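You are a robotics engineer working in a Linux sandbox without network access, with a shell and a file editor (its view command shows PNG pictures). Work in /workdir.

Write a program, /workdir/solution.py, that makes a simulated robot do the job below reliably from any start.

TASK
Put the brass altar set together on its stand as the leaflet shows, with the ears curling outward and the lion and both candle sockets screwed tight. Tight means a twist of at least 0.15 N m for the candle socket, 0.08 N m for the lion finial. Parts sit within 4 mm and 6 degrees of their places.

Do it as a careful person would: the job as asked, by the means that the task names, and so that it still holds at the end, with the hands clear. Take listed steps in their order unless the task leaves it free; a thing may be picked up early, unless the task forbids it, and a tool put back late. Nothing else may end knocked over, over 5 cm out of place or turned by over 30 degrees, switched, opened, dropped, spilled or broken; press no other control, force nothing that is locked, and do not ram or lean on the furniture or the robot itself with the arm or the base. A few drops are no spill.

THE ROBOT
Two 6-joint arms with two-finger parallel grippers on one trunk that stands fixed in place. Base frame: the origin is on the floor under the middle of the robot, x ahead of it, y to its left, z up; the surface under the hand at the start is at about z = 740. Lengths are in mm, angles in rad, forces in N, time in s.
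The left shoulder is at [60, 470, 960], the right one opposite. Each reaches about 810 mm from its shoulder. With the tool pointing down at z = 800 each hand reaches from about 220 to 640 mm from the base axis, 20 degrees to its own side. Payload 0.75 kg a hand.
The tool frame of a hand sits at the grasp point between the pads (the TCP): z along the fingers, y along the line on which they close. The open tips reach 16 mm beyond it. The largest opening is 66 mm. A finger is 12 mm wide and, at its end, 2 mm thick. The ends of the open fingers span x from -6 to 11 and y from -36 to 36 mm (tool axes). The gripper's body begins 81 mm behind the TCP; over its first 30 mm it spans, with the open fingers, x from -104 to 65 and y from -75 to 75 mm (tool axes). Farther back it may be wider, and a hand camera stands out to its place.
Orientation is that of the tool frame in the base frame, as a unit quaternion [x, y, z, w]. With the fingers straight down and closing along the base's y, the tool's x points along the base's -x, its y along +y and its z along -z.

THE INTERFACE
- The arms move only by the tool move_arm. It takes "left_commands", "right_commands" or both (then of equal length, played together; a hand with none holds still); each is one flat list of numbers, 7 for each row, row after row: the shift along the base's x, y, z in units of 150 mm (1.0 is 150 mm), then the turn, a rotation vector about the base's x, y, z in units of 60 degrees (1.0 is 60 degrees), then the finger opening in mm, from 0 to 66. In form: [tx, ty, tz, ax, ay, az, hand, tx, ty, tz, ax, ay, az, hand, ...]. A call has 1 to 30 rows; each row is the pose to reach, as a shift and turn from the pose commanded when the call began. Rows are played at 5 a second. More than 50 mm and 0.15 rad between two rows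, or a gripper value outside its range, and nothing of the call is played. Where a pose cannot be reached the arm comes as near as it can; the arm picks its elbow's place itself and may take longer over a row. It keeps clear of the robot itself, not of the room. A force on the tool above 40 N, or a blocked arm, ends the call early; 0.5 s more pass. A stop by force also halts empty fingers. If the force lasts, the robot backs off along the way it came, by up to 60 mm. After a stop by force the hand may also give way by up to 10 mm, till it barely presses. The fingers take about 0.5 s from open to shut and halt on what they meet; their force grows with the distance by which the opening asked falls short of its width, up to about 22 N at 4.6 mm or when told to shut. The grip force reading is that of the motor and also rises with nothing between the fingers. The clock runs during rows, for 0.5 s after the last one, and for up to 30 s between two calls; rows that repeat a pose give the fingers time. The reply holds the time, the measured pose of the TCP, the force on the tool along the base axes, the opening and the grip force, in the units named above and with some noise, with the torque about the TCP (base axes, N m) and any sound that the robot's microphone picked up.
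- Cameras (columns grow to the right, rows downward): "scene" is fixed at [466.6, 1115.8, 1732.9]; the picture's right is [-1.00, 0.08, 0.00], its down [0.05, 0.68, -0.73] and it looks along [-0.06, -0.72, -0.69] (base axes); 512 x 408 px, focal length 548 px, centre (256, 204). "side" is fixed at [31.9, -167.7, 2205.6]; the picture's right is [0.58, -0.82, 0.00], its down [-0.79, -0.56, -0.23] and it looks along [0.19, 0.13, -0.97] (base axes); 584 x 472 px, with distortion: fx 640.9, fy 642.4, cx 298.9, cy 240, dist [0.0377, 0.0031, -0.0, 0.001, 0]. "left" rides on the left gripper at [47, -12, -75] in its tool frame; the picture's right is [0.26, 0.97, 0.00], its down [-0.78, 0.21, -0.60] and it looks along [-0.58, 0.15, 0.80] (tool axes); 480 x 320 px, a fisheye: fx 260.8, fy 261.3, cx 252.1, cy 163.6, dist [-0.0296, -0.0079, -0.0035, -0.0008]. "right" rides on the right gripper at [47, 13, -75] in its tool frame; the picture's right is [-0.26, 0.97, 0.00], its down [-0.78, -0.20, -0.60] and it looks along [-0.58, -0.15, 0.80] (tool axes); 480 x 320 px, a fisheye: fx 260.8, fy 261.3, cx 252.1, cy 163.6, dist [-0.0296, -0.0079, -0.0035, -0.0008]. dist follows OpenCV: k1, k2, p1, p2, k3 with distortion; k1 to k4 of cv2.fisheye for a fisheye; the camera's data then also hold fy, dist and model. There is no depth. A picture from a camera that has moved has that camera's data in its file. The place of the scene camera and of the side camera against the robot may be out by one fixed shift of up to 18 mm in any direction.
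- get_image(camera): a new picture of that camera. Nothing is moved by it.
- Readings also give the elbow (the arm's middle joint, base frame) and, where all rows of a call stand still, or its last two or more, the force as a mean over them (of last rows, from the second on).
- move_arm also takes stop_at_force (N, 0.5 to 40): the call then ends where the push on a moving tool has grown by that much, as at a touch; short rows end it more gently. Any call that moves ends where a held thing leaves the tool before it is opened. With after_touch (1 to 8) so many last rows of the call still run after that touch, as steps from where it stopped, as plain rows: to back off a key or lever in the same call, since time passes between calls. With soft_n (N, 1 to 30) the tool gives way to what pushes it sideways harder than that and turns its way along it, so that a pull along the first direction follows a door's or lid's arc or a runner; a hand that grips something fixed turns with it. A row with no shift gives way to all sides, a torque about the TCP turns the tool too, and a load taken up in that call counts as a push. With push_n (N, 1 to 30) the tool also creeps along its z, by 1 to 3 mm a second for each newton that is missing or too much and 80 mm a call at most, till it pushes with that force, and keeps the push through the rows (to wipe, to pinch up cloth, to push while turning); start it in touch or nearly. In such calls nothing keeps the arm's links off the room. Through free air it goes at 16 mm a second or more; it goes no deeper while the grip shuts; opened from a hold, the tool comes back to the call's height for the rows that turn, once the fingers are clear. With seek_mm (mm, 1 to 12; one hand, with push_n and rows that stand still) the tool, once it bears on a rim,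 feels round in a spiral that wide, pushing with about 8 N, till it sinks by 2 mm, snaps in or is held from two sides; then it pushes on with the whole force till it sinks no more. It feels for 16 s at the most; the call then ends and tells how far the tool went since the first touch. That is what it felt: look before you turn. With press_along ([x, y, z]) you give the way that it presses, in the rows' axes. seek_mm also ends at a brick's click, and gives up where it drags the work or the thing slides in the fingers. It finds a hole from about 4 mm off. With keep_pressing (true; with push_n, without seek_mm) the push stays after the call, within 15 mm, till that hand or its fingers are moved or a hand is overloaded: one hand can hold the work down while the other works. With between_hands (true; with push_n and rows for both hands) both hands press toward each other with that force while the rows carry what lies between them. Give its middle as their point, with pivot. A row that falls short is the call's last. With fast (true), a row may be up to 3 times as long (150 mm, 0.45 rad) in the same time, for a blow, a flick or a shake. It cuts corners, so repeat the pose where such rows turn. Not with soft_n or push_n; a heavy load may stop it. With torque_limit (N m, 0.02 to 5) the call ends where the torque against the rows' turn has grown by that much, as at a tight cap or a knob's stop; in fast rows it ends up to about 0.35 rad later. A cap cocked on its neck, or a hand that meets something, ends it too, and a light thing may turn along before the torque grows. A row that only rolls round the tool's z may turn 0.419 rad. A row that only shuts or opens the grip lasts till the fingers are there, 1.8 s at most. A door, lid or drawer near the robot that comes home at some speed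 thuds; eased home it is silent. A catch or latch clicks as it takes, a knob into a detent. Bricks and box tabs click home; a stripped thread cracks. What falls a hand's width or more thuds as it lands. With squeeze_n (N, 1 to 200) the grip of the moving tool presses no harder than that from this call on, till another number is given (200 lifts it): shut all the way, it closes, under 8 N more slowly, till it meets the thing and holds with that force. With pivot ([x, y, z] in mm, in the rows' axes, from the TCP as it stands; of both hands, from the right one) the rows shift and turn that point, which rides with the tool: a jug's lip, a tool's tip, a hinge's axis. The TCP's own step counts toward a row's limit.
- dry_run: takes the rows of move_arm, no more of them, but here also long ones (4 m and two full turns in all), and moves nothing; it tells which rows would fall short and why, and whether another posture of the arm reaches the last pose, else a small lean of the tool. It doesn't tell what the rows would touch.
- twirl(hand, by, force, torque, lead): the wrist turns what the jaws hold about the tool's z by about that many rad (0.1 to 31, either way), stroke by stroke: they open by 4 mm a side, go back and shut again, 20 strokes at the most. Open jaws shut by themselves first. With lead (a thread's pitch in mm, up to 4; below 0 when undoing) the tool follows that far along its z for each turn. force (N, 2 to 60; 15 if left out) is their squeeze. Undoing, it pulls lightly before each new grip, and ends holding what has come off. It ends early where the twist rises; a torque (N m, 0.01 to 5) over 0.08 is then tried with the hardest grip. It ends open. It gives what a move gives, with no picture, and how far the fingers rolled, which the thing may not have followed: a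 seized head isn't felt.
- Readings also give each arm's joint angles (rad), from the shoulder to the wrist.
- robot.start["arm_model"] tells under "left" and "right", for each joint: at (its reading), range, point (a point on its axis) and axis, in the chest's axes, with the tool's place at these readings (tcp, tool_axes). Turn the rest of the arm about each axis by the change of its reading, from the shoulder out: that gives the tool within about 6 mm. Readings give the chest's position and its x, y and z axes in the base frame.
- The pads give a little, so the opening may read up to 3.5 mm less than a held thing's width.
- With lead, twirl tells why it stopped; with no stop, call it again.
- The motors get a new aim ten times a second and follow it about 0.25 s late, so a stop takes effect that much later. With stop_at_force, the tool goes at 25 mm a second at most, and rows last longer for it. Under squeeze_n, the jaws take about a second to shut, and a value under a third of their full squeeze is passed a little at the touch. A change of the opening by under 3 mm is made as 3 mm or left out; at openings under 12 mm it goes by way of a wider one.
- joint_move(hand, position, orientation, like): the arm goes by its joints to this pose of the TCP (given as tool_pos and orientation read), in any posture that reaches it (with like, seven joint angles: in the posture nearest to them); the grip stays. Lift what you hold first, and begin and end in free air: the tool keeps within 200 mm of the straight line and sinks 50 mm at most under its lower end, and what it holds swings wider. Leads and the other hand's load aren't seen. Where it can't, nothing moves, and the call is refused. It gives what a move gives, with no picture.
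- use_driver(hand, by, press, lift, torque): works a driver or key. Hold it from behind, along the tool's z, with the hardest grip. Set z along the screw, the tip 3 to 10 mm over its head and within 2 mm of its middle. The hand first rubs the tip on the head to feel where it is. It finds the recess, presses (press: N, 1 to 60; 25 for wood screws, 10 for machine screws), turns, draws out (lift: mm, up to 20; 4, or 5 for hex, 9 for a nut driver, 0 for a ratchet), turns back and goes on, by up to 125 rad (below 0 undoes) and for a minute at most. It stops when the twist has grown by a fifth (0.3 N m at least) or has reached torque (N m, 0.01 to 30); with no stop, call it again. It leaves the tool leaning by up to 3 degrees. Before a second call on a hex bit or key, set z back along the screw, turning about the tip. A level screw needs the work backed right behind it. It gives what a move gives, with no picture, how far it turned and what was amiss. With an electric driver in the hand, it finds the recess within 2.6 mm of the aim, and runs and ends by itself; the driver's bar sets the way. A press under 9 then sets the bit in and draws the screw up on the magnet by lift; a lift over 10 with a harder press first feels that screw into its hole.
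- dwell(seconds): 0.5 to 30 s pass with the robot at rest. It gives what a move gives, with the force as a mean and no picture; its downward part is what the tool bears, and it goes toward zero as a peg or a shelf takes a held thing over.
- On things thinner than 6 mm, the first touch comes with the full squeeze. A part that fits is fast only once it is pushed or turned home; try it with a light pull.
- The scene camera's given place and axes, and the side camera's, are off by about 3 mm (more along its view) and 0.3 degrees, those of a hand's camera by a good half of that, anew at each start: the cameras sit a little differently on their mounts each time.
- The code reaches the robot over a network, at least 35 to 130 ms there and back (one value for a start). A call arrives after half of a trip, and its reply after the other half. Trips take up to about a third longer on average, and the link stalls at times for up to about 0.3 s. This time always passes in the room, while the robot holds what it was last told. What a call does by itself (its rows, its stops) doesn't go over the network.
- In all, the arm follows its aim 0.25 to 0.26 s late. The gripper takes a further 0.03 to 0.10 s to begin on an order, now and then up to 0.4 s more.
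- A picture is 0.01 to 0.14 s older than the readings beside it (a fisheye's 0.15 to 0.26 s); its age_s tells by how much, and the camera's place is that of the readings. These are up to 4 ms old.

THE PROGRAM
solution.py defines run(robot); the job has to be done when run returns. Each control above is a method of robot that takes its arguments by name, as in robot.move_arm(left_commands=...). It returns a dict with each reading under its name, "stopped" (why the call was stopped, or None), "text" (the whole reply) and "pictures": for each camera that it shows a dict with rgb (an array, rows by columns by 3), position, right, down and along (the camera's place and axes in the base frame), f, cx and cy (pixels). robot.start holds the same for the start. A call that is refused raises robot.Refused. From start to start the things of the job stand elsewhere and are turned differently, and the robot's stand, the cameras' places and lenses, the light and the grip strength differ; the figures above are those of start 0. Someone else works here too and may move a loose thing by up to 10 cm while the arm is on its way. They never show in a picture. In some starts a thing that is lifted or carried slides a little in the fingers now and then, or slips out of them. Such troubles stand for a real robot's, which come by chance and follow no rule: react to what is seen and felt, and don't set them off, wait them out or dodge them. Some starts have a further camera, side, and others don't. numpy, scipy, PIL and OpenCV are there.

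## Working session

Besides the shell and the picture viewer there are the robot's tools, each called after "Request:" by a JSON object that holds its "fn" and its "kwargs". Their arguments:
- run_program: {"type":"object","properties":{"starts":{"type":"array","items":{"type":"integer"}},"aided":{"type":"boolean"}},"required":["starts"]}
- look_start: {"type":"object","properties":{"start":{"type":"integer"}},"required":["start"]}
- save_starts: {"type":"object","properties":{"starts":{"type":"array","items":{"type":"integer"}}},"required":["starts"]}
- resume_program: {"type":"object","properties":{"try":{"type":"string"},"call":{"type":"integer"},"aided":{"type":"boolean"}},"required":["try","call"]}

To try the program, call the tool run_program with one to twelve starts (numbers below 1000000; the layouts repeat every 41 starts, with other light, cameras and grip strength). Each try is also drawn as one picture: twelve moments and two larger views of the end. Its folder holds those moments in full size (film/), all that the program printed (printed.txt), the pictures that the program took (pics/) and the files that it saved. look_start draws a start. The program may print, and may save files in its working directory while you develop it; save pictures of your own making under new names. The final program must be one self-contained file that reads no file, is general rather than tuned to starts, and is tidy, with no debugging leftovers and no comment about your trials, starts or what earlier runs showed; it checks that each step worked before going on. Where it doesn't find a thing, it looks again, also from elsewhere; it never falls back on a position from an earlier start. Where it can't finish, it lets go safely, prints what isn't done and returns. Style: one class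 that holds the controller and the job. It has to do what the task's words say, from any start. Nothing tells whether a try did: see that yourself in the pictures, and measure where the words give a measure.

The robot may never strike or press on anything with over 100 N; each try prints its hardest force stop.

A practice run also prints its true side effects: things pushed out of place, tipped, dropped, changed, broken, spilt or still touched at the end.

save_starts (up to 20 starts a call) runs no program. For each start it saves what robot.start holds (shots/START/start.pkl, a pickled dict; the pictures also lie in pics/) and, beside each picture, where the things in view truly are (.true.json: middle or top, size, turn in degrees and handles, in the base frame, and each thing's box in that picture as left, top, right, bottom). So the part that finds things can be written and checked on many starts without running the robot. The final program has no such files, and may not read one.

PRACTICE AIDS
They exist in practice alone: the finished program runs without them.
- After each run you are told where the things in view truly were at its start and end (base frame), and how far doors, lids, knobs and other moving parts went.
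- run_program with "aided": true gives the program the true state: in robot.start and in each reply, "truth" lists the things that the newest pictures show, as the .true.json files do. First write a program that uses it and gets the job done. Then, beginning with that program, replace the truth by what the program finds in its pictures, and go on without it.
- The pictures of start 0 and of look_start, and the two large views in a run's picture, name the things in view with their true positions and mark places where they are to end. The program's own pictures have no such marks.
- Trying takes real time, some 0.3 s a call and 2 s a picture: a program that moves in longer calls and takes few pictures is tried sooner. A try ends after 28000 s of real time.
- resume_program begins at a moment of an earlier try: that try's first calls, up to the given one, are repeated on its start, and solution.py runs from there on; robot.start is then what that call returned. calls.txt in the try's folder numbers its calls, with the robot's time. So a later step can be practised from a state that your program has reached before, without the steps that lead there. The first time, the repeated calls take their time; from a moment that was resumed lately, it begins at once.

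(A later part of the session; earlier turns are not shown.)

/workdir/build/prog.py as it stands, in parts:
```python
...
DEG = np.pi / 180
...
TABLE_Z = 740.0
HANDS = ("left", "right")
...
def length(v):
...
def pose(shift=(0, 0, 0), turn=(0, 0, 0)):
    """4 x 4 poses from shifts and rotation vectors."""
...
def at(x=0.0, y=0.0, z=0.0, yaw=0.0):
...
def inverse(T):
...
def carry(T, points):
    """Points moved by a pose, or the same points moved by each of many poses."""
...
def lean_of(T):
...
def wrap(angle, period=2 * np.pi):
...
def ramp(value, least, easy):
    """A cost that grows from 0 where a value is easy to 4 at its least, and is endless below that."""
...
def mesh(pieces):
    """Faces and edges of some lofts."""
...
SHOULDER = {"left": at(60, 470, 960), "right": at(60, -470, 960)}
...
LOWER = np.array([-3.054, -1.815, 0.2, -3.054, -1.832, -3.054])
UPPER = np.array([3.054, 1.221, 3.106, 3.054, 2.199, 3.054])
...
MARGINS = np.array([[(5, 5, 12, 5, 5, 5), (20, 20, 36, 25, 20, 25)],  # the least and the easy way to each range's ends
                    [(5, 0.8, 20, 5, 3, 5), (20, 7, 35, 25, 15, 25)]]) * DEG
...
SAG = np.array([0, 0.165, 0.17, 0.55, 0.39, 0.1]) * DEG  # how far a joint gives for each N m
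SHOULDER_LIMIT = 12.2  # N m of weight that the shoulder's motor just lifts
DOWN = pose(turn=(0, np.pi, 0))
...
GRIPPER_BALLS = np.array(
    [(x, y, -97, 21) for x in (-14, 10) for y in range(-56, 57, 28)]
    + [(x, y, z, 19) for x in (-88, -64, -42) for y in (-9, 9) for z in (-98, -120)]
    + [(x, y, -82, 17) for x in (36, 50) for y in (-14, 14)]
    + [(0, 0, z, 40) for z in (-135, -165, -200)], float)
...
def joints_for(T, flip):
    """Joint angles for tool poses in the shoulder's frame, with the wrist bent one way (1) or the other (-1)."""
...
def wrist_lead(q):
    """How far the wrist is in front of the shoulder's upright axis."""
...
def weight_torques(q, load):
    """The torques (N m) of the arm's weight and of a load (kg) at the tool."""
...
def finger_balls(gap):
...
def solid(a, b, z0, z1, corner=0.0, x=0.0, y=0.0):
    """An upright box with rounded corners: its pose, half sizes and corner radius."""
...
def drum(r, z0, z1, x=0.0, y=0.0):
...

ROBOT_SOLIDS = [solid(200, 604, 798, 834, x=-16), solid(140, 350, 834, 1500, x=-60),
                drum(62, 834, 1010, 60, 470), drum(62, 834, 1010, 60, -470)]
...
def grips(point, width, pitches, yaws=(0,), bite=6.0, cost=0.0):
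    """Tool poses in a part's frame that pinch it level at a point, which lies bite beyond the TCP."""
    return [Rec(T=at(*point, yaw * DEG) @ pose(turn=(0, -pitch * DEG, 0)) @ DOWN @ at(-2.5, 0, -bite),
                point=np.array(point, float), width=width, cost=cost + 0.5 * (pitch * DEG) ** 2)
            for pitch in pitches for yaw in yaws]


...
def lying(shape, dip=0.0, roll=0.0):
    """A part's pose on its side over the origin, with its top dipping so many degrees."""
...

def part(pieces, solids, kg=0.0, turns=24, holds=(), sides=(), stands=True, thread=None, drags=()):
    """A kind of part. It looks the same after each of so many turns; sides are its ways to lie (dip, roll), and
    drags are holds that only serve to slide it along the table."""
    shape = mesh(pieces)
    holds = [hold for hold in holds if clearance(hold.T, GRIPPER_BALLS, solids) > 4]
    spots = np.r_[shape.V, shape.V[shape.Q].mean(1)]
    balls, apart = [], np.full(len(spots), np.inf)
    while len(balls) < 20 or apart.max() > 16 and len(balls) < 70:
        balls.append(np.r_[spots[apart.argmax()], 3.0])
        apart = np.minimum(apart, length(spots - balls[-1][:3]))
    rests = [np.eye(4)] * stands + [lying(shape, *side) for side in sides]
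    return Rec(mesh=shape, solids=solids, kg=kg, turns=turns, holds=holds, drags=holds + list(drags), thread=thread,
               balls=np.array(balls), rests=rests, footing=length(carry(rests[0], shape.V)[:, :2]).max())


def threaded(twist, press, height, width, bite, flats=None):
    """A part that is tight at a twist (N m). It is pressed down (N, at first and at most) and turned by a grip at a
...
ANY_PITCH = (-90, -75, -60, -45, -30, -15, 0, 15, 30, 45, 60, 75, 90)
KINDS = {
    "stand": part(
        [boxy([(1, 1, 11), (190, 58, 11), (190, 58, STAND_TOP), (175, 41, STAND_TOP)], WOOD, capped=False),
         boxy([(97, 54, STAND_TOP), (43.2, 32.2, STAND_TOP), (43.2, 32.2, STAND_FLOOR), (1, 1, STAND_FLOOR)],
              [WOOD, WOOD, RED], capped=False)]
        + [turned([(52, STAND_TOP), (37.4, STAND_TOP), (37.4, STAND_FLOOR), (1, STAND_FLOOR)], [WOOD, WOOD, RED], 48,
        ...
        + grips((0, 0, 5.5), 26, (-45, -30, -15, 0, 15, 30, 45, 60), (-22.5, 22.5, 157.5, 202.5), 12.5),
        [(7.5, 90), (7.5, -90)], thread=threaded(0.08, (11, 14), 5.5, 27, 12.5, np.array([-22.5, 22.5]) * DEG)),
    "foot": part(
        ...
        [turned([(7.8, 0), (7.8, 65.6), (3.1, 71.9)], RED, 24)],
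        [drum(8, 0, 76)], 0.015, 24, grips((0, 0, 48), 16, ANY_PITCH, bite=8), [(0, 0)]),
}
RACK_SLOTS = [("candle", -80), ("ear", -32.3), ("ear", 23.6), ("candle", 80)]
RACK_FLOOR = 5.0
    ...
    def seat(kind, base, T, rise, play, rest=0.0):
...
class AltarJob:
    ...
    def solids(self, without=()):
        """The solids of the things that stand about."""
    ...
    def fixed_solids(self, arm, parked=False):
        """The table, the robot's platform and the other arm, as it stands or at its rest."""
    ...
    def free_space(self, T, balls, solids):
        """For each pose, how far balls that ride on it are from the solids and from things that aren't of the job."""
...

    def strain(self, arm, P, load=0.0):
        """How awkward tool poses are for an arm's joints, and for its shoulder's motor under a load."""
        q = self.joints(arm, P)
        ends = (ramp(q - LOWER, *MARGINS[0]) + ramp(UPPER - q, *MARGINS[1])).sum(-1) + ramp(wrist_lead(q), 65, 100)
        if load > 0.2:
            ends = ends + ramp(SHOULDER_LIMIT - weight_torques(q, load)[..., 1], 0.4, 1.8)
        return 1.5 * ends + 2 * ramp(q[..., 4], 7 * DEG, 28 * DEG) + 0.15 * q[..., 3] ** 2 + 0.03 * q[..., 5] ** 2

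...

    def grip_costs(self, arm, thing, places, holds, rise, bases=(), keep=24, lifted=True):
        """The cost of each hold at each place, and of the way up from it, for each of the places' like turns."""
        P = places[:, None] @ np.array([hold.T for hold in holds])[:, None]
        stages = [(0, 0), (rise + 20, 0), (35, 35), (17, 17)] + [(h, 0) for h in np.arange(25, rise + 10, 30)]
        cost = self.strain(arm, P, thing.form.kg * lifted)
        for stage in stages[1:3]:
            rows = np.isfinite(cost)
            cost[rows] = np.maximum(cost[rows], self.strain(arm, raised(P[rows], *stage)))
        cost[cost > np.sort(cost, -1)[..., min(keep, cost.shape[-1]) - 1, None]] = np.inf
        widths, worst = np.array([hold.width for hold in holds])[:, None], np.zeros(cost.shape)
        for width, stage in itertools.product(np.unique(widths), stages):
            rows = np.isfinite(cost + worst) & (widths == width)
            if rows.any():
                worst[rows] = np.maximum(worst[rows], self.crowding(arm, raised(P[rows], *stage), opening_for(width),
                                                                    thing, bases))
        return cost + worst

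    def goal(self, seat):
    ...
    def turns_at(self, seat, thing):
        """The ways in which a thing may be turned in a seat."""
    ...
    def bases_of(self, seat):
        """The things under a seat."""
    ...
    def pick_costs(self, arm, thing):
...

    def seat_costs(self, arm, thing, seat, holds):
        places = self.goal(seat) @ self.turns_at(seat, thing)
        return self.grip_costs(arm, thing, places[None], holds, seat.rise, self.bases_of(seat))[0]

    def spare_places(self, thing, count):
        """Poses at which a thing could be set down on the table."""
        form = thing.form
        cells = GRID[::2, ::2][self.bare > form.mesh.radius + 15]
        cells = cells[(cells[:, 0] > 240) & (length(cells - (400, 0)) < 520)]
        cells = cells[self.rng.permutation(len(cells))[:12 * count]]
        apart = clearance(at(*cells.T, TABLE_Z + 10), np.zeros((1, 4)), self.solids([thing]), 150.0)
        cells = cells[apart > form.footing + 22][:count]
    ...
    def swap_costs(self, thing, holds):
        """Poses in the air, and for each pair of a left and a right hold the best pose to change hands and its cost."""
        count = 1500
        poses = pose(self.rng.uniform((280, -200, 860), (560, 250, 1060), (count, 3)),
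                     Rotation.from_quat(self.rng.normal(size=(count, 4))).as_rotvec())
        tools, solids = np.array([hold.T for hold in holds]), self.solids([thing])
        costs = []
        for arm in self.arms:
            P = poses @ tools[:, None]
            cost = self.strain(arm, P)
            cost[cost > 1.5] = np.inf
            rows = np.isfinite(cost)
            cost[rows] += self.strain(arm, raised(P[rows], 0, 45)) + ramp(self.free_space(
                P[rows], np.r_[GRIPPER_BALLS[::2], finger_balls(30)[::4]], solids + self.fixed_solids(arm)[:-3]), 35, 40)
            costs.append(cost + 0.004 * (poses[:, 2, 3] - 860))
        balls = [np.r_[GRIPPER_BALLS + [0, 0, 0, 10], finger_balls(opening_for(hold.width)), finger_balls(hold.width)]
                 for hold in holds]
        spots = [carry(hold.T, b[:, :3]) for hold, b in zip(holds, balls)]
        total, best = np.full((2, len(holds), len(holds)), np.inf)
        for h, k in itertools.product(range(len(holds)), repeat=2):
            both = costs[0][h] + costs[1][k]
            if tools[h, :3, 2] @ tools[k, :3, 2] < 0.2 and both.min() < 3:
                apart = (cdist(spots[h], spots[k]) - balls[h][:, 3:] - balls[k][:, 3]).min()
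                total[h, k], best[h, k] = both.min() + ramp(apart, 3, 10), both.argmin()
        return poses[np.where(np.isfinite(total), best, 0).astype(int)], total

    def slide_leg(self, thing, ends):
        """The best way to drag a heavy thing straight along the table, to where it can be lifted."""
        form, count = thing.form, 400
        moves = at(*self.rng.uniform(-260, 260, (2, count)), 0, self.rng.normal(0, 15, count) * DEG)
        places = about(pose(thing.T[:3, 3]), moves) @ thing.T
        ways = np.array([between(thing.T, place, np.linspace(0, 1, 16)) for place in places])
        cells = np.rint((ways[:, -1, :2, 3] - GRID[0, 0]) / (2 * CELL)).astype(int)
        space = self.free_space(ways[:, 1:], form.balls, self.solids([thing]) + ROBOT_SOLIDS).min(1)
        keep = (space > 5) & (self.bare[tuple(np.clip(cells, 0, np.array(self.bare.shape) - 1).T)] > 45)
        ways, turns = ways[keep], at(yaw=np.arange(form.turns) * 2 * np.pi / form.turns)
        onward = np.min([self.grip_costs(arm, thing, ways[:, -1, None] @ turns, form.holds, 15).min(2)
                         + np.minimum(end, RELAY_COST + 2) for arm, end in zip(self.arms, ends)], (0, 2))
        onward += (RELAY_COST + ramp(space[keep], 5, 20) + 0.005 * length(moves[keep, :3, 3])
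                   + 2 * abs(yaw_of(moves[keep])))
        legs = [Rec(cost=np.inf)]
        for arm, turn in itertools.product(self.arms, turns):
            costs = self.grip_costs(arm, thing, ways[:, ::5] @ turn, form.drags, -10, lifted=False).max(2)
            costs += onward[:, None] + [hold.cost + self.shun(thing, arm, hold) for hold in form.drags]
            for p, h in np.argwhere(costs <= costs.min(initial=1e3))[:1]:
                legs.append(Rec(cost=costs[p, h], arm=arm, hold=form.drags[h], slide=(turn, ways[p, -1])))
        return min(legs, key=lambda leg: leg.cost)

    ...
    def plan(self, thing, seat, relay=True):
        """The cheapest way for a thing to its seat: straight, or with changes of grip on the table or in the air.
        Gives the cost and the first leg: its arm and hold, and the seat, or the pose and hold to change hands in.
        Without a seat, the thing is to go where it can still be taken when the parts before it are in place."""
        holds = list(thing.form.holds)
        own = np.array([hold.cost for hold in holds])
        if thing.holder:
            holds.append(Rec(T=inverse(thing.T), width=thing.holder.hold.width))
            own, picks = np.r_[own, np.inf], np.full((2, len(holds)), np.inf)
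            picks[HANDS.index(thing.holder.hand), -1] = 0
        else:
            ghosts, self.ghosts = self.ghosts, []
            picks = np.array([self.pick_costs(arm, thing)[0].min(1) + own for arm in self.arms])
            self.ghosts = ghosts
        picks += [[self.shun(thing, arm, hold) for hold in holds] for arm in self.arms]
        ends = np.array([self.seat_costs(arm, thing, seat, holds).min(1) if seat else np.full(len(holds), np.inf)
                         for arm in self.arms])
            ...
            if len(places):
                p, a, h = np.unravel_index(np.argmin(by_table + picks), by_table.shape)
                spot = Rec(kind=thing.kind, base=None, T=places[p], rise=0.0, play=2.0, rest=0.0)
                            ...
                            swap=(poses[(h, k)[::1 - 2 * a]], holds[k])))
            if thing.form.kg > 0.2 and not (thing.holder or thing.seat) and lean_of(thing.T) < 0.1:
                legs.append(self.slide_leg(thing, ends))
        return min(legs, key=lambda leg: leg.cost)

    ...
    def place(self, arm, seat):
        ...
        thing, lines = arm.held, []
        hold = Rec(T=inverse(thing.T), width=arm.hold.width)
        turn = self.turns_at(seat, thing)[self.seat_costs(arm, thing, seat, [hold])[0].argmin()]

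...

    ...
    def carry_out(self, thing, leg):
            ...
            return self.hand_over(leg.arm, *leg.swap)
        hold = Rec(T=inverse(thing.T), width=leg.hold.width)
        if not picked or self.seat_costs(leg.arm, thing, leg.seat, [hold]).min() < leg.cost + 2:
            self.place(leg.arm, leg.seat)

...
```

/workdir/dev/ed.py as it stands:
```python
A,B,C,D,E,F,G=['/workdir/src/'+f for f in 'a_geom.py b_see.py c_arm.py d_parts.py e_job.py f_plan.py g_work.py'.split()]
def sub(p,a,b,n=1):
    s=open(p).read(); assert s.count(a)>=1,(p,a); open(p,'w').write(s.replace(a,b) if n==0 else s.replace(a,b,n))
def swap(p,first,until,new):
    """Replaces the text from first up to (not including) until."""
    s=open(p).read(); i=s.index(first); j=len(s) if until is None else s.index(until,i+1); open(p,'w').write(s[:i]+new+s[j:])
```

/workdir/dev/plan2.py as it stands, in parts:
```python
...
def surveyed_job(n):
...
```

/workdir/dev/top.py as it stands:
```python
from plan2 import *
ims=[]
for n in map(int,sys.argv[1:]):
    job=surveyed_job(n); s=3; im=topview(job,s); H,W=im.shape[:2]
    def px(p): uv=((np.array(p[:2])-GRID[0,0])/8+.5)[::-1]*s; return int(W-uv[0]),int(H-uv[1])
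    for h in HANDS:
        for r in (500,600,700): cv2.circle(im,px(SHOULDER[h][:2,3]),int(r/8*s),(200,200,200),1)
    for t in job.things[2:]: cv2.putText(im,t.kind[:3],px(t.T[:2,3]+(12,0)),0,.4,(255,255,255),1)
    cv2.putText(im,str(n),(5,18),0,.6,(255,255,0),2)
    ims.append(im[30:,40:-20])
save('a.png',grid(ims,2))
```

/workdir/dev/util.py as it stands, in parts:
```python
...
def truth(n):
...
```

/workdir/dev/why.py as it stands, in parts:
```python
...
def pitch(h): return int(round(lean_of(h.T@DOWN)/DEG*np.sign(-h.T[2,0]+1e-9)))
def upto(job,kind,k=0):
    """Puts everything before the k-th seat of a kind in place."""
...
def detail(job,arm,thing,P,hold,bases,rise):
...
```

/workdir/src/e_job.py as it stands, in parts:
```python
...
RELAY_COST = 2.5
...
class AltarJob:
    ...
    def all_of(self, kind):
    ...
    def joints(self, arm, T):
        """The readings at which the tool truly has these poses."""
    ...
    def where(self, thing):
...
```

View /workdir/v/a.png

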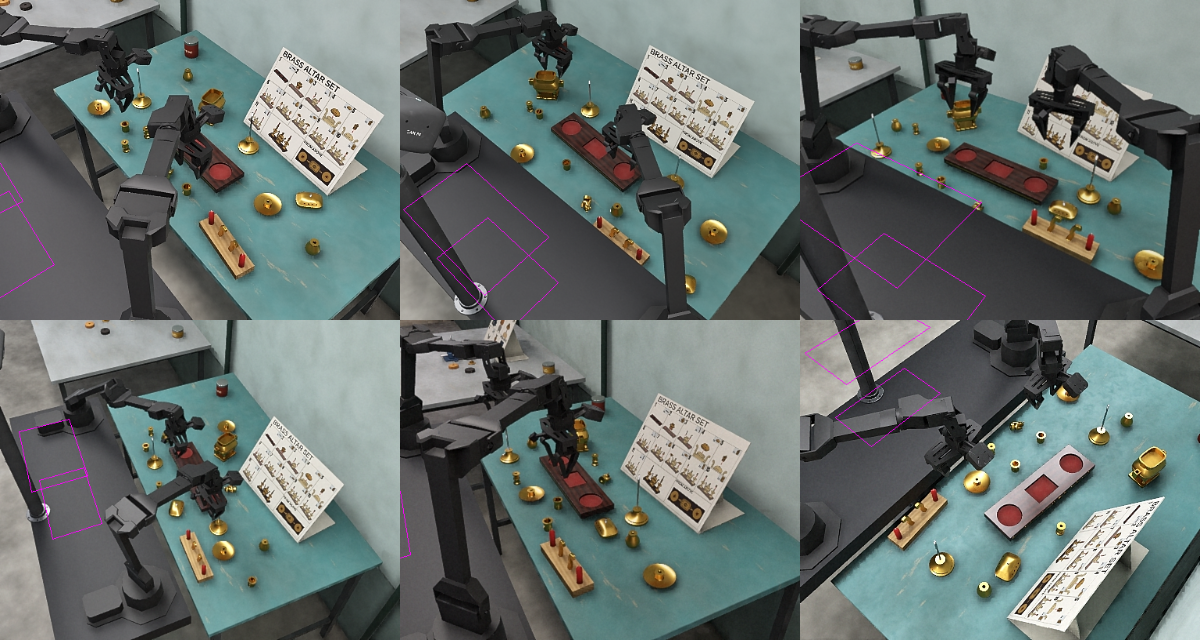

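```bash
cd /workdir/dev && export OMP_NUM_THREADS=1 && python - <<'E'
from ed import *
sub(C,'solid(140, 350, 834, 1500, x=-60)','solid(110, 150, 834, 1600, x=-130)')
E
cd .. && python build.py && cd dev && python - <<'E'
from off import *
out=[]
for n in range(41):
    tr=truth(n); s=[t for t in tr if t['name']=='altar stand'][0]
    G=at(*s['centre'][:2],TABLE_Z+24,s['yaw']*DEG); best=[]
    for h in HANDS:
        for hold in KINDS['burner'].holds:
            for y in (0,np.pi):
                P=G@at(yaw=y)@hold.T; q=joints_for(inverse(SHOULDER[h])@P,1)
                if (q>LOWER+12*DEG).all() and (q<UPPER-1*DEG).all(): best.append((round(float(weight_torques(q,0.5)[1]),2),h[0],round(lean_of(hold.T@DOWN)/DEG),round(float(length(G[:2,3]-SHOULDER[h][:2,3]))),(q/DEG).round().astype(int).tolist()))
    out.append((min(best),n))
for o in sorted(out)[-12:]: print(o)
E
grep -v "^truly" ../runs/022_start7/printed.txt | cut -c1-200 | head -50; cat x_lift.py
```

```text
1999 lines
((10.63, 'l', 55, 586, [-24, 43, 81, -68, 54, -71]), 30)
((10.66, 'l', 55, 604, [-37, 41, 84, -74, 43, -74]), 23)
((10.82, 'l', 55, 609, [-30, 42, 81, -72, 45, -75]), 17)
((10.88, 'l', 55, 606, [-32, 44, 79, -70, 49, -75]), 5)
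((10.93, 'l', 55, 602, [-18, 45, 77, -68, 53, -74]), 9)
((11.0, 'l', 55, 613, [-32, 44, 77, -69, 49, -76]), 31)
((11.2, 'l', 55, 619, [-29, 46, 73, -67, 51, -78]), 20)
((11.29, 'l', 55, 628, [-32, 47, 73, -68, 48, -80]), 8)
((11.57, 'l', 55, 626, [-22, 51, 64, -63, 59, -80]), 15)
((11.62, 'l', 55, 641, [-32, 50, 66, -65, 51, -83]), 18)
((11.84, 'l', 55, 654, [-33, 52, 63, -64, 50, -86]), 34)
((12.26, 'l', 65, 668, [-28, 58, 55, -75, 56, 103]), 1)
== 38 t=98 cpu=0 burner
[47] gap 55.8 of 56 moved [-3.98 -0.01 -2.14]
[47] start q [-34.7  55.6  53.2  43.9  49.4 -76.2] aim-q [-0.6 -1.2] tau [8.1 3.4] g 12.3 r 662.0 z 838.8 F [-1.58  1.64  2.07]
[48] up 5 q [-34.7  55.3  53.   43.   49.6 -75.6] aim-q [-3.4 -1.4] tau [14.5  5. ] g 12.3 r 661.0 z 840.8 F [ 8.21 -5.57 -9.83]
[49] up 10 q [-34.7  55.2  53.1  43.3  49.8 -75.2] aim-q [-3.7 -1.6] tau [14.7  4.5] g 12.3 r 661.0 z 842.3 F [ 10.94  -7.33 -10.88]
[50] up 15 q [-34.7  54.7  53.   42.2  50.4 -74.1] aim-q [-3.6 -1.7] tau [15.1  6.2] g 12.3 r 660.0 z 846.1 F [  3.91  -2.7  -10.2 ]
[51] up 20 q [-34.7  54.2  52.8  42.   50.9 -73.7] aim-q [-3.5 -1.7] tau [15.   6.1] g 12.3 r 660.0 z 852.5 F [ 4.47 -3.62 -9.91]
[52] up 30 q [-34.7  54.   52.8  41.3  51.7 -73. ] aim-q [-4.1 -2.1] tau [15.9  6.2] g 12.3 r 658.0 z 853.0 F [  5.84  -4.6  -11.85]
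[53] up 40 q [-34.6  53.9  51.6  40.2  52.9 -71.3] aim-q [-4.7 -1.5] tau [16.5  6.3] g 12.3 r 658.0 z 858.6 F [  7.3   -5.64 -12.97]
[54] up 50 q [-34.6  53.8  50.9  40.   53.7 -70.2] aim-q [-5.3 -1.4] tau [15.5  3.4] g 12.3 r 659.0 z 864.0 F [ 19.36 -13.42 -13.3 ]
[55] down q [-34.7  55.3  53.8  44.3  49.  -76.5] aim-q [-0.6 -1. ] tau [7.6 2.6] g 12.3 r 661.0 z 838.9 F [ 0.77 -0.81  2.43]
[56] in 15 q [-35.   51.4  61.1  45.8  47.3 -79.2] aim-q [-3.3 -1.2] tau [13.2  3.7] g 12.0 r 643.0 z 839.5 F [10.49 -7.02 -9.16]
[57] in 30 q [-35.2  48.2  67.2  47.6  45.8 -82.3] aim-q [-3.2 -0.9] tau [13.3  3.8] g 11.6 r 628.0 z 840.4 F [ 9.9  -6.55 -9.73]
[58] in 45 q [-35.4  45.4  72.7  50.1  44.1 -86. ] aim-q [-3.3 -0.7] tau [12.7  3.5] g 11.3 r 614.0 z 840.4 F [ 9.02 -6.28 -9.22]
[59] in 60 q [-35.8  42.6  78.2  52.6  42.7 -89.5] aim-q [-3.2 -0.9] tau [12.7  3.7] g 11.0 r 598.0 z 840.9 F [ 7.95 -5.85 -9.72]
[60] in 75 q [-36.1  40.   83.3  55.   41.6 -93.1] aim-q [-3. -1.] tau [12.2  3.5] g 10.6 r 582.0 z 841.0 F [ 7.98 -5.37 -9.43]
[61] in 90 q [-36.4  37.6  87.9  57.1  40.6 -96. ] aim-q [-2.9 -1. ] tau [11.9  3.4] g 10.3 r 568.0 z 841.5 F [ 7.54 -4.98 -9.55]
[62] in 105 q [-36.7  35.4  91.9  58.5  40.  -98.2] aim-q [-2.9 -0.5] tau [11.4  3.2] g 10.0 r 553.0 z 842.8 F [ 7.41 -4.94 -9.33]
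[64] out 90 q [-36.4  35.2  87.1  53.7  42.3 -91.5] aim-q [-2.8 -1.7] tau [12.8  6. ] g 10.3 r 568.0 z 864.6 F [ 1.13 -1.34 -9.83]
[65] out 75 q [-36.1  37.9  82.3  51.7  43.4 -89.1] aim-q [-1.1 -1.6] tau [11.   7.1] g 10.6 r 583.0 z 863.1 F [-6.61  4.34 -4.39]
[66] out 60 q [-35.8  40.5  77.4  49.8  44.5 -86. ] aim-q [-1.1 -1.7] tau [11.3  7.2] g 10.9 r 598.0 z 862.4 F [-6.89  4.47 -4.34]
[67] out 45 q [-35.5  43.3  72.2  47.9  45.8 -82.8] aim-q [-1.1 -1.8] tau [11.7  7.4] g 11.3 r 614.0 z 861.9 F [-7.5   5.06 -4.22]
[68] out 30 q [-35.2  46.3  66.2  45.6  47.6 -79.5] aim-q [-1.2 -1.6] tau [11.9  7. ] g 11.6 r 629.0 z 862.7 F [-6.53  3.58 -4.09]
[69] out 15 q [-34.9  49.6  59.9  43.3  49.5 -76.3] aim-q [-1.1 -1.8] tau [12.7  7.9] g 11.9 r 644.0 z 861.8 F [-9.26  5.84 -4.51]
[70] out 0 q [-34.7  53.1  53.2  41.5  51.5 -73.1] aim-q [-0.9 -2.5] tau [12.9  7.9] g 12.2 r 658.0 z 860.5 F [-9.31  6.42 -4.19]
Traceback (most recent call last):
  File "solution.py", line 1916, in run
    job.work()
    ~~~~~~~~^^
  File "solution.py", line 1817, in work
    self.step()
    ~~~~~~~~~^^
  File "solution.py", line 1801, in step
    self.carry_out(*(early or self.next_leg(seats)))
    ~~~~~~~~~~~~~~^^^^^^^^^^^^^^^^^^^^^^^^^^^^^^^^^^
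  File "solution.py", line 1767, in carry_out
    self.pick(leg.arm, thing, leg.hold)
    ~~~~~~~~~^^^^^^^^^^^^^^^^^^^^^^^^^^
  File "solution.py", line 1572, in pick
    self.leave(arm)
    ~~~~~~~~~~^^^^^
  File "solution.py", line 1938, in leave
    raise KeyError
KeyError

== 70 t=141 cpu=2 end
wall 60 in calls 58
RESUME=('021_start7',38,'021_start7',47)
def leave(s,arm):
    def tell(w):
        q=arm.q; links=frames(SHOULDER[arm.hand],q); J=adjoint(pose(-links[-1][:3,3]))@joint_twists(links)
        ext=J.T@np.r_[arm.torque,arm.force/1000]
        s.say(w,'q',(q/DEG).round(1),'aim-q',((s.aimed(arm)-q)/DEG).round(1)[1:3],'tau',(weight_torques(q,0)+ext).round(1)[1:3],'g',weight_torques(q,0.5)[1].round(1),'r',length(links[-1][:2,3]-SHOULDER[arm.hand][:2,3]).round(),'z',links[-1][2,3].round(1),'F',arm.force)
    start=s.tool(arm); tell('start')
    for h in (5,10,15,20,30,40,50):
        s.line(arm,raised(start,h),speed=10.0,learn=False); tell(f'up {h}')
    s.line(arm,start,speed=10.0,learn=False); tell('down')
    inward=unit((SHOULDER[arm.hand][:3,3]-start[:3,3])*[1,1,0])
    for d in range(15,120,15):
        s.line(arm,pose(inward*d+UP*8)@start,speed=8.0,learn=False); tell(f'in {d}')
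    s.look(arm,arm.held,SLIDE)
    for d in range(90,-10,-15):
        s.line(arm,pose(inward*d+UP*30)@start,speed=8.0,learn=False); tell(f'out {d}')
    raise KeyError
Dev.leave=leave
```

```bash
cd /workdir/dev && export OMP_NUM_THREADS=1 && python - <<'E'
from ed import *
sub(C,'''SHOULDER_LIMIT = 12.2  # N m of weight that the shoulder's motor just lifts''','''LIFTING, LOWERING, DRAGGING = 11.8, 13.6, 15.0  # N m of weight with which the shoulder's motor can do each''')
swap(F,'    def strain(self, arm, P, load=0.0):','        return 1.5 * ends','''    def strain(self, arm, P, load=0.0, limit=LIFTING):
        """How awkward tool poses are for an arm's joints, and for its shoulder's motor under a load."""
        q = self.joints(arm, P)
        ends = (ramp(q - LOWER, *MARGINS[0]) + ramp(UPPER - q, *MARGINS[1])).sum(-1) + ramp(wrist_lead(q), 65, 100)
        if load > 0.2:
            ends = ends + ramp(limit - weight_torques(q, load)[..., 1], 0, limit - LIFTING + 1.4)
''')
sub(F,'bases=(), keep=24, lifted=True):','bases=(), keep=24, limit=LIFTING):')
sub(F,'cost = self.strain(arm, P, thing.form.kg * lifted)','cost = self.strain(arm, P, thing.form.kg, limit)')
sub(F,'holds, seat.rise, self.bases_of(seat))[0]','holds, seat.rise, self.bases_of(seat), limit=LOWERING)[0]')
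sub(F,'form.drags, -10, lifted=False)','form.drags, -10, limit=DRAGGING)')
sub(F,'''.min(2)
                         + np.minimum(end, RELAY_COST + 2) for arm, end in zip(self.arms, ends)], (0, 2))''','''.min(2) + end
                         for arm, end in zip(self.arms, ends)], (0, 2))''')
sub(F,'legs.append(self.slide_leg(thing, ends))','legs.append(self.slide_leg(thing, own + onward))')
sub(D,'''[drum(8, 0, 76)], 0.015, 24, grips((0, 0, 48), 16, ANY_PITCH, bite=8), [(0, 0)]),''','''[drum(8, 0, 76)], 0.015, 24,
        grips((0, 0, 52), 16, ANY_PITCH, bite=8) + grips((0, 0, 31), 16, (-105, -90, -75, -60, 60, 75, 90, 105), bite=8),
        [(0, 0)]),''')
E
cd .. && python build.py && cd dev && (python plan2.py 0 1 2 3 4 5 8 9 10 11 13 > /tmp/a.txt 2>&1 & python plan2.py 6 7 12 14 15 16 17 18 19 20 21 > /tmp/b.txt 2>&1; wait; cat /tmp/a.txt /tmp/b.txt)
```

```text
2001 lines
0  ear:r45/w8=5.5 lio:l-75/w28=4.1 (slowest 4s) 12s
1  bur>180:l-60/w5=13.2 bur:l45/w56=3.3 ear~:r-30/w8=5.9 lid:r60/w4=3.4 lio:l-75/w28=5.9 [lio l35:75] foot:NONE [soc l25:125] [soc r35:120] can*:r0/w16=3.5 (slowest 6s) 25s
2  lio:l-75/w28=3.5 [soc r15:160] (slowest 1s) 7s
3  lio:l-75/w28=3.7 [soc r15:135] (slowest 1s) 7s
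4  lio:l-75/w28=4.1 [lio l15:145] (slowest 4s) 11s
5  bur>56:l35/w5=7.9 bur:l45/w56=3.3 ear~:r15/w8=6.2 lid*:r30/w4=6.4 lio:r-75/w28=4.2 [lio l25:115] [soc r15:145] (slowest 3s) 14s
8  bur>107:l-30/w56=4.5 ear~:r15/w8=6.8 lion:NONE [lio l35:110] [soc r15:140] (slowest 6s) 20s
9  ear~:r-30/w8=6.0 lio*L:l90/w28=5.9 [lio l25:115] [soc r45:60] (slowest 3s) 10s
10  lioE:l135/w28=8.1 lid:r45/w4=2.7 lio:l-60/w28=2.9 [soc r25:145] (slowest 4s) 10s
11  cat*:r15/w23=3.4 [soc l35:115] (slowest 1s) 7s
13  bur>99:l35/w5=5.4 ear:r45/w8=5.5 lio:l-75/w28=3.8 [lio l15:160] (slowest 2s) 10s
6  ear:l30/w8=2.7 lid:r-45/w4=4.8 lio~:r-90/w28=5.6 [soc l35:130] (slowest 4s) 12s
7  bur>135:l45/w56=4.3 lio:l-60/w28=3.5 (slowest 2s) 9s
12  socE:l30/w27=3.4 [soc r25:160] (slowest 1s) 8s
14  lioE:r110/w28=6.6 lio:r-60/w28=3.6 [lio l25:135] (slowest 4s) 11s
15  fooE:l45/w6=4.8 bur>134:l20/w5=5.4 ear:l60/w8=4.4 ear~:r-30/w8=6.2 lid:r60/w4=3.6 [lio l35:105] foo>41:r75/w6=11.8 foo:r-60/w6=3.1 [soc l15:140] [soc r45:90] (slowest 5s) 25s
16  ear:r60/w12=3.8 lio:l-75/w28=5.1 [lio l25:140] (slowest 4s) 11s
17  ear~:r15/w8=6.4 lid:r-45/w4=3.0 lio*L:r-110/w28=7.1 [lio l25:110] [soc r35:130] can*:r0/w16=3.0 (slowest 4s) 12s
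18  bur>191:l-60/w5=7.3 ear~:r-30/w8=6.5 lid:r30/w4=2.5 lio:r-75/w28=3.9 [lio l35:100] foo:l-60/w6=3.0 [soc l15:150] [soc r25:145] (slowest 2s) 9s
19  lio:l-75/w28=3.4 (slowest 1s) 7s
20  balE:l60/w25=6.2 bur>37:l30/w56=4.8 ear~:r-30/w8=5.9 lion:NONE [lio l25:105] [soc r35:120] can*:r0/w16=3.4 (slowest 5s) 22s
21  [lio r15:145] (slowest 1s) 7s
```

```bash
cd /workdir/dev && export OMP_NUM_THREADS=1 && python why.py 8 lion | cut -c1-240; python why.py 20 lion | cut -c1-240; python top.py 8 20 1 15
```

```text
lion [613.43  28.25 755.1 ] yaw -13 seat [496.91  22.56 895.11]
  left pick [] seat [(-45, 26, np.float64(0.4)), (-45, 26, np.float64(0.4)), (-45, 26, np.float64(0.4)), (-45, 26, np.float64(0.4)), (-30, 26, np.float64(0.4))]
  right pick [] seat [(-45, 26, np.float64(0.4)), (-45, 26, np.float64(0.4)), (-45, 26, np.float64(0.4)), (-45, 26, np.float64(0.4)), (-40, 27.6, np.float64(0.4))]
lion [667.24 -62.45 755.22] yaw -12 seat [517.81  54.97 895.13]
  left pick [] seat [(-30, 26, np.float64(0.3)), (-30, 26, np.float64(0.3)), (-30, 26, np.float64(0.3)), (-30, 26, np.float64(0.3)), (-45, 26, np.float64(0.3))]
  right pick [] seat [(-45, 26, np.float64(0.6)), (-45, 26, np.float64(0.6)), (-45, 26, np.float64(0.6)), (-45, 26, np.float64(0.6)), (-50, 27.6, np.float64(0.8))]
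      pick -60 27.6 q[ 33  68  50  11  14 -67] s2.4 g-10 f-2 b-7 l27 | q[ 33  63  52   8  17 -65] s0.7 g25 f21 b28 l24 | q[ 33  54  65  16  12 -72] s1.9 g21 f32 b40 l22
      pick 60 27.6 q[ 33  68  50  14  14 110] s2.5 g-15 f-2 b-5 l27 | q[ 33  63  52  10  16 113] s0.8 g20 f22 b30 l24 | q[ 33  54  66  19  12 104] s2.2 g4 f31 b40 l22
```

View /workdir/v/a.png

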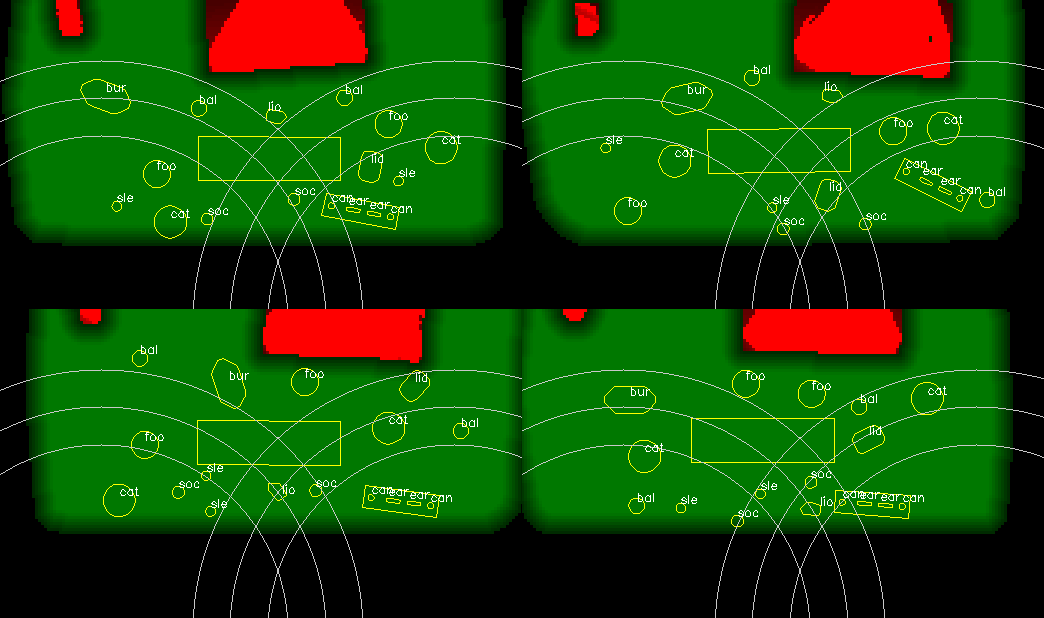

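```bash
cd /workdir/dev && export OMP_NUM_THREADS=1 && python - <<'E'
from ed import *
sub(D,'''point=np.array(point, float), width=width, cost=cost + 0.5 * (pitch * DEG) ** 2)''','''point=np.array(point, float), width=width, cost=cost + 0.5 * (pitch * DEG) ** 2, rough=False)''')
sub(D,'''def part(pieces, solids, kg=0.0, turns=24, holds=(), sides=(), stands=True, thread=None, drags=()):
    """A kind of part. It looks the same after each of so many turns; sides are its ways to lie (dip, roll), and
    drags are holds that only serve to slide it along the table."""
    shape = mesh(pieces)
''','''def rough_grips(shape, rest, yaws):
    """Pinches across the middle of a lying part. It may turn in them, so they only serve to lay it down elsewhere."""
    holds = []
    for yaw in yaws:
        points = carry(at(yaw=-yaw * DEG) @ rest, shape.V)
        strip = points[abs(points[:, 0]) < 8, 1]
        middle = carry(at(yaw=yaw * DEG), (0, (strip.min() + strip.max()) / 2, 10))
        holds += grips(middle, np.ptp(strip), (-50, -42, -30, 30, 42, 50), (yaw,), 11, 2.0)
    return [Rec(T=inverse(rest) @ hold.T, point=carry(inverse(rest), hold.point), width=round(hold.width), rough=True,
                cost=hold.cost) for hold in holds]


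def part(pieces, solids, kg=0.0, turns=24, holds=(), sides=(), stands=True, thread=None, drags=(), rough=()):
    """A kind of part. It looks the same after each of so many turns; sides are its ways to lie (dip, roll), and
    drags are holds that only serve to slide it along the table."""
    shape = mesh(pieces)
    holds = list(holds) + [hold for side in sides for hold in rough_grips(shape, lying(shape, *side), rough)]
''')
sub(D,'''thread=threaded(0.08, (11, 14), 5.5, 27, 12.5, np.array([-22.5, 22.5]) * DEG)),''','''thread=threaded(0.08, (11, 14), 5.5, 27, 12.5, np.array([-22.5, 22.5]) * DEG),
        rough=[yaw + half for yaw in (-40, -20, 0, 20, 40, 72, 90, 108) for half in (0, 180)]),''')
sub(F,'''            holds.append(Rec(T=inverse(thing.T), width=thing.holder.hold.width))
''','''            holds.append(self.grip_on(thing))
''')
sub(F,'''    def seat_costs(self, arm, thing, seat, holds):
        places = self.goal(seat) @ self.turns_at(seat, thing)
        return self.grip_costs(arm, thing, places[None], holds, seat.rise, self.bases_of(seat), limit=LOWERING)[0]
''','''    def seat_costs(self, arm, thing, seat, holds):
        places = self.goal(seat) @ self.turns_at(seat, thing)
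        costs = self.grip_costs(arm, thing, places[None], holds, seat.rise, self.bases_of(seat), limit=LOWERING)[0]
        costs[[hold.rough and seat.base is not None for hold in holds]] = np.inf
        return costs

    @staticmethod
    def grip_on(thing):
        """The hold in which a thing truly is."""
        return Rec(T=inverse(thing.T), width=thing.holder.hold.width, rough=thing.holder.hold.rough)
''')
sub(F,'''            if tools[h, :3, 2] @ tools[k, :3, 2] < 0.2 and both.min() < 3:''','''            if tools[h, :3, 2] @ tools[k, :3, 2] < 0.2 and not (holds[h].rough or holds[k].rough) and both.min() < 3:''')
sub(G,'''        hold = Rec(T=inverse(thing.T), width=arm.hold.width)
        turn = self.turns_at(seat, thing)[self.seat_costs(arm, thing, seat, [hold])[0].argmin()]''','''        turn = self.turns_at(seat, thing)[self.seat_costs(arm, thing, seat, [self.grip_on(thing)])[0].argmin()]''')
sub(G,'''        hold = Rec(T=inverse(thing.T), width=leg.hold.width)
        if not picked or self.seat_costs(leg.arm, thing, leg.seat, [hold]).min() < leg.cost + 2:''','''        if not picked or self.seat_costs(leg.arm, thing, leg.seat, [self.grip_on(thing)]).min() < leg.cost + 2:''')
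E
cd .. && python build.py && cd dev && python - <<'E'
from why import *
print(len(KINDS['lion'].holds), sorted({(h.width) for h in KINDS['lion'].holds}))
for n in (8,20):
    job=surveyed_job(n); t=job.all_of('lion')[0]
    for arm in job.arms:
        pc,pl=job.pick_costs(arm,t); H=t.form.holds
        print(n,arm.hand,[(round(lean_of(t.T@H[i].T@DOWN)/DEG),H[i].width,round(pc[i].min(),1)) for i in np.argsort(pc.min(1))[:5] if pc[i].min()<99])
        P=t.T@np.array([h.T for h in H]); s=job.strain(arm,P)
        for i in np.argsort(s)[:4]:
            if s[i]<99: print('   ',round(lean_of(P[i]@DOWN)/DEG),H[i].width,detail(job,arm,t,P[i],H[i],[],15)[:150])
job=surveyed_job(1); upto(job,'foot',0); t=max(job.all_of('foot'),key=lambda t:t.T[0,3]); arm=job.arms[1]; H=t.form.holds
P=(t.T@at(yaw=np.arange(24)*15*DEG))[None]@np.array([h.T for h in H])[:,None]; s=job.strain(arm,P)
for i in np.argsort(s.ravel())[:6]:
    h,k=np.unravel_index(i,s.shape); print(pitch(H[h]),H[h].width,weight_torques(job.joints(arm,P[h,k]),.3)[1].round(1),detail(job,arm,t,P[h,k],H[h],[],15))
E
```

```text
2020 lines
384 [26, 27.6, 30, 38, 40, 43, 50, 53, 55]
8 left []
    50 50 q[-42  66  52  32  14 -41] s1.6 g-16 f-9 b1 l29 | q[-42  62  54  27  16 -36] s0.7 g19 f22 b36 l27 | q[-42  53  66  37  13 -46] s1.4 g40 f31 b40 l24
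    50 50 q[-42  66  53  35  13 136] s1.9 g-29 f-11 b3 l29 | q[-42  62  55  30  15 142] s1.0 g-6 f20 b38 l26 | q[-42  53  68  40  12 130] s1.9 g17 f33 b40 l24
    42 50 q[-41  69  43  13  27 158] s4.5 g-21 f-7 b3 l31 | q[-41  65  45  12  29 160] s0.7 g14 f23 b38 l28 | q[-42  55  58  14  26 156] s0.4 g40 f38 b40 l25
8 right []
    49 38 q[ 37  68  50  42  18 127] s2.0 g-31 f-9 b3 l36 | q[ 37  63  52  38  20 131] s0.5 g-4 f19 b38 l33 | q[ 36  55  64  46  17 122] s0.8 g19 f34 b40 l29
    49 38 q[ 38  68  48  40  19 -51] s2.2 g-14 f-7 b1 l36 | q[ 38  63  50  36  21 -47] s0.3 g21 f21 b36 l33 | q[ 37  55  63  44  18 -56] s0.6 g40 f32 b40 l29
    49 43 q[ 43  66  52 -22  10  25] s3.4 g-15 f-9 b1 l34 | q[ 43  62  54 -19  13  22] s1.6 g20 f21 b36 l31 | q[ 44  53  67 -26   9  29] s4.5 g40 f31 b40 l28
    49 43 q[  43   66   54  -24    9 -153] s4.7 g-30 f-12 b3 l34 | q[  43   61   56  -21   12 -156] s2.5 g-4 f19 b38 l31 | q[  44   53   68  -28    8 -149] s6.2
20 left []
20 right []
    48 43 q[33 66 51 -5 19 -6] s0.8 g-12 f1 b-2 l26 | q[33 62 52 -5 22 -7] s0.2 g23 f27 b33 l24 | q[33 53 65 -6 18 -6] s0.5 g40 f40 b40 l22
    53 38 q[27 68 51 60 26 92] s2.2 g-18 f4 b-0 l-7 | q[27 63 53 56 27 97] s0.2 g-14 f25 b35 l-4 | q[26 55 66 65 26 86] s0.3 g-20 f37 b40 l17
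    53 38 q[ 27  68  50  58  26 -85] s2.2 g-12 f5 b-3 l-6 | q[ 27  63  52  54  27 -80] s0.2 g-11 f23 b32 l-1 | q[ 26  55  65  63  26 -91] s0.3 g-11 f39 b40 l19
    52 27.6 q[ 33  68  50  11  14 -67] s2.4 g-10 f-2 b-7 l27 | q[ 33  63  52   8  17 -65] s0.7 g25 f21 b28 l24 | q[ 33  54  65  16  12 -72] s1.9 g40 f32 b40 l22
-75 6 12.0 q[  29   68   46 -168   11   -4] sinf g-10 f40 b40 l33 | q[  29   64   48 -167    8   -6] s8.6 g21 f40 b40 l30 | q[  29   55   65 -170   16   -2] sinf g10 f40 b40 l27
90 27 10.0 q[ 35  89  11 -60 156 116] sinf g-27 f-8 b9 l33 | q[ 35  87  11 -64 157 112] sinf g-25 f-8 b40 l32 | q[ 36  87  11 -64 158 112] sinf g-25 f-16 b40 l29
90 27 10.1 q[ 38  89  11 -69 145 109] sinf g-27 f8 b9 l40 | q[ 38  87  11 -71 145 106] sinf g-25 f8 b40 l30 | q[ 39  87  11 -71 146 106] sinf g-7 f-8 b40 l31
90 27 10.2 q[ 40  90  11 -74 133 106] sinf g-27 f24 b9 l40 | q[ 40  88  11 -75 133 103] sinf g0 f24 b40 l39 | q[ 42  88  11 -75 135 103] sinf g8 f24 b40 l40
90 27 10.4 q[ 42  90  11 -77 120 104] sinf g-27 f35 b9 l39 | q[ 42  88  11 -78 120 102] sinf g8 f40 b40 l39 | q[ 44  88  11 -78 122 102] sinf g8 f39 b40 l40
90 27 10.7 q[ 44  91  11 -80 107 104] sinf g-31 f20 b9 l33 | q[ 44  89  11 -81 107 101] sinf g3 f37 b40 l40 | q[ 46  89  11 -80 109 101] sinf g-14 f23 b40 l40
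```

```bash
cd /workdir/dev && export OMP_NUM_THREADS=1 && python - <<'E'
from why import *
rng=np.random.default_rng(0)
for n in (8,20):
    job=surveyed_job(n); t=job.all_of('lion')[0]; N=300000
    for arm in job.arms:
        z=rng.choice([5,18,25,37],N); P0=carry(t.T,np.c_[0*z,0*z,z]); P0[:,2]=TABLE_Z+np.where(z==5,14,10)+rng.uniform(0,5,N)
        head=np.arctan2(*(P0[0,:2]-SHOULDER[arm.hand][:2,3])[::-1])+rng.normal(0,20*DEG,N); pit=rng.uniform(25,60,N); roll=rng.normal(0,15,N)
        P=at(*P0.T,head)@pose(turn=np.outer(-pit*DEG,[0,1,0]))@DOWN@at(yaw=roll*DEG)@at(-2.5,0,-13)
        P=np.r_[P,P@at(yaw=np.pi)]; z,pit,roll,head=[np.r_[a,a] for a in (z,pit,roll,head)]
        q=job.joints(arm,P); ok=np.flatnonzero((q[:,1]<69.3*DEG)&(q[:,2]>24*DEG)&(q[:,4]>6*DEG))[:20000]
        if not len(ok): print(n,arm.hand,'none'); continue
        S=job.solids([t])+job.fixed_solids(arm,True)
        g=job.free_space(P[ok],GRIPPER_BALLS,S); f=job.free_space(P[ok],finger_balls(46),S)
        for i in np.argsort(-np.minimum(g,f+2))[:3]:
            k=ok[i]; print(n,arm.hand,'z',z[k],'h',round(carry(P[k],(2.5,0,13))[2]-740,1),'pitch',pit[k].round(),'roll',roll[k].round(),'head-axis',round(wrap(head[k]-np.arctan2(t.T[1,2],t.T[0,2]))/DEG),'q',(q[k]/DEG).round(),'g',g[i].round(1),'f',f[i].round(1))
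E
```

```text
8 left z 5 h 19.0 pitch 37.0 roll -0.0 head-axis 74 q [-40.  69.  38.  10.  37. -19.] g 18.6 f 12.7
8 left z 5 h 18.8 pitch 36.0 roll -4.0 head-axis 63 q [-38.  68.  38.  -4.  37.  -0.] g 18.8 f 11.8
8 left z 5 h 18.1 pitch 36.0 roll 1.0 head-axis 71 q [-40.  69.  36.   6.  39. -12.] g 19.3 f 11.8
8 right z 37 h 14.9 pitch 36.0 roll 4.0 head-axis 138 q [43. 69. 37. -9. 36. 17.] g 16.1 f 7.8
8 right z 37 h 14.9 pitch 36.0 roll 3.0 head-axis 144 q [41. 69. 38. -2. 34.  5.] g 15.8 f 7.2
8 right z 37 h 14.9 pitch 37.0 roll 5.0 head-axis 151 q [40. 68. 39.  7. 33. -7.] g 14.1 f 7.1
20 left none
20 right z 37 h 15.0 pitch 36.0 roll -0.0 head-axis 132 q [32. 69. 37. -4. 42.  1.] g 16.7 f 8.7
20 right z 37 h 14.8 pitch 36.0 roll 0.0 head-axis 134 q [32. 69. 38. -2. 41. -3.] g 16.7 f 8.7
20 right z 37 h 14.9 pitch 38.0 roll -0.0 head-axis 121 q [ 35.  68.  40. -19.  40.  23.] g 12.8 f 8.6
```

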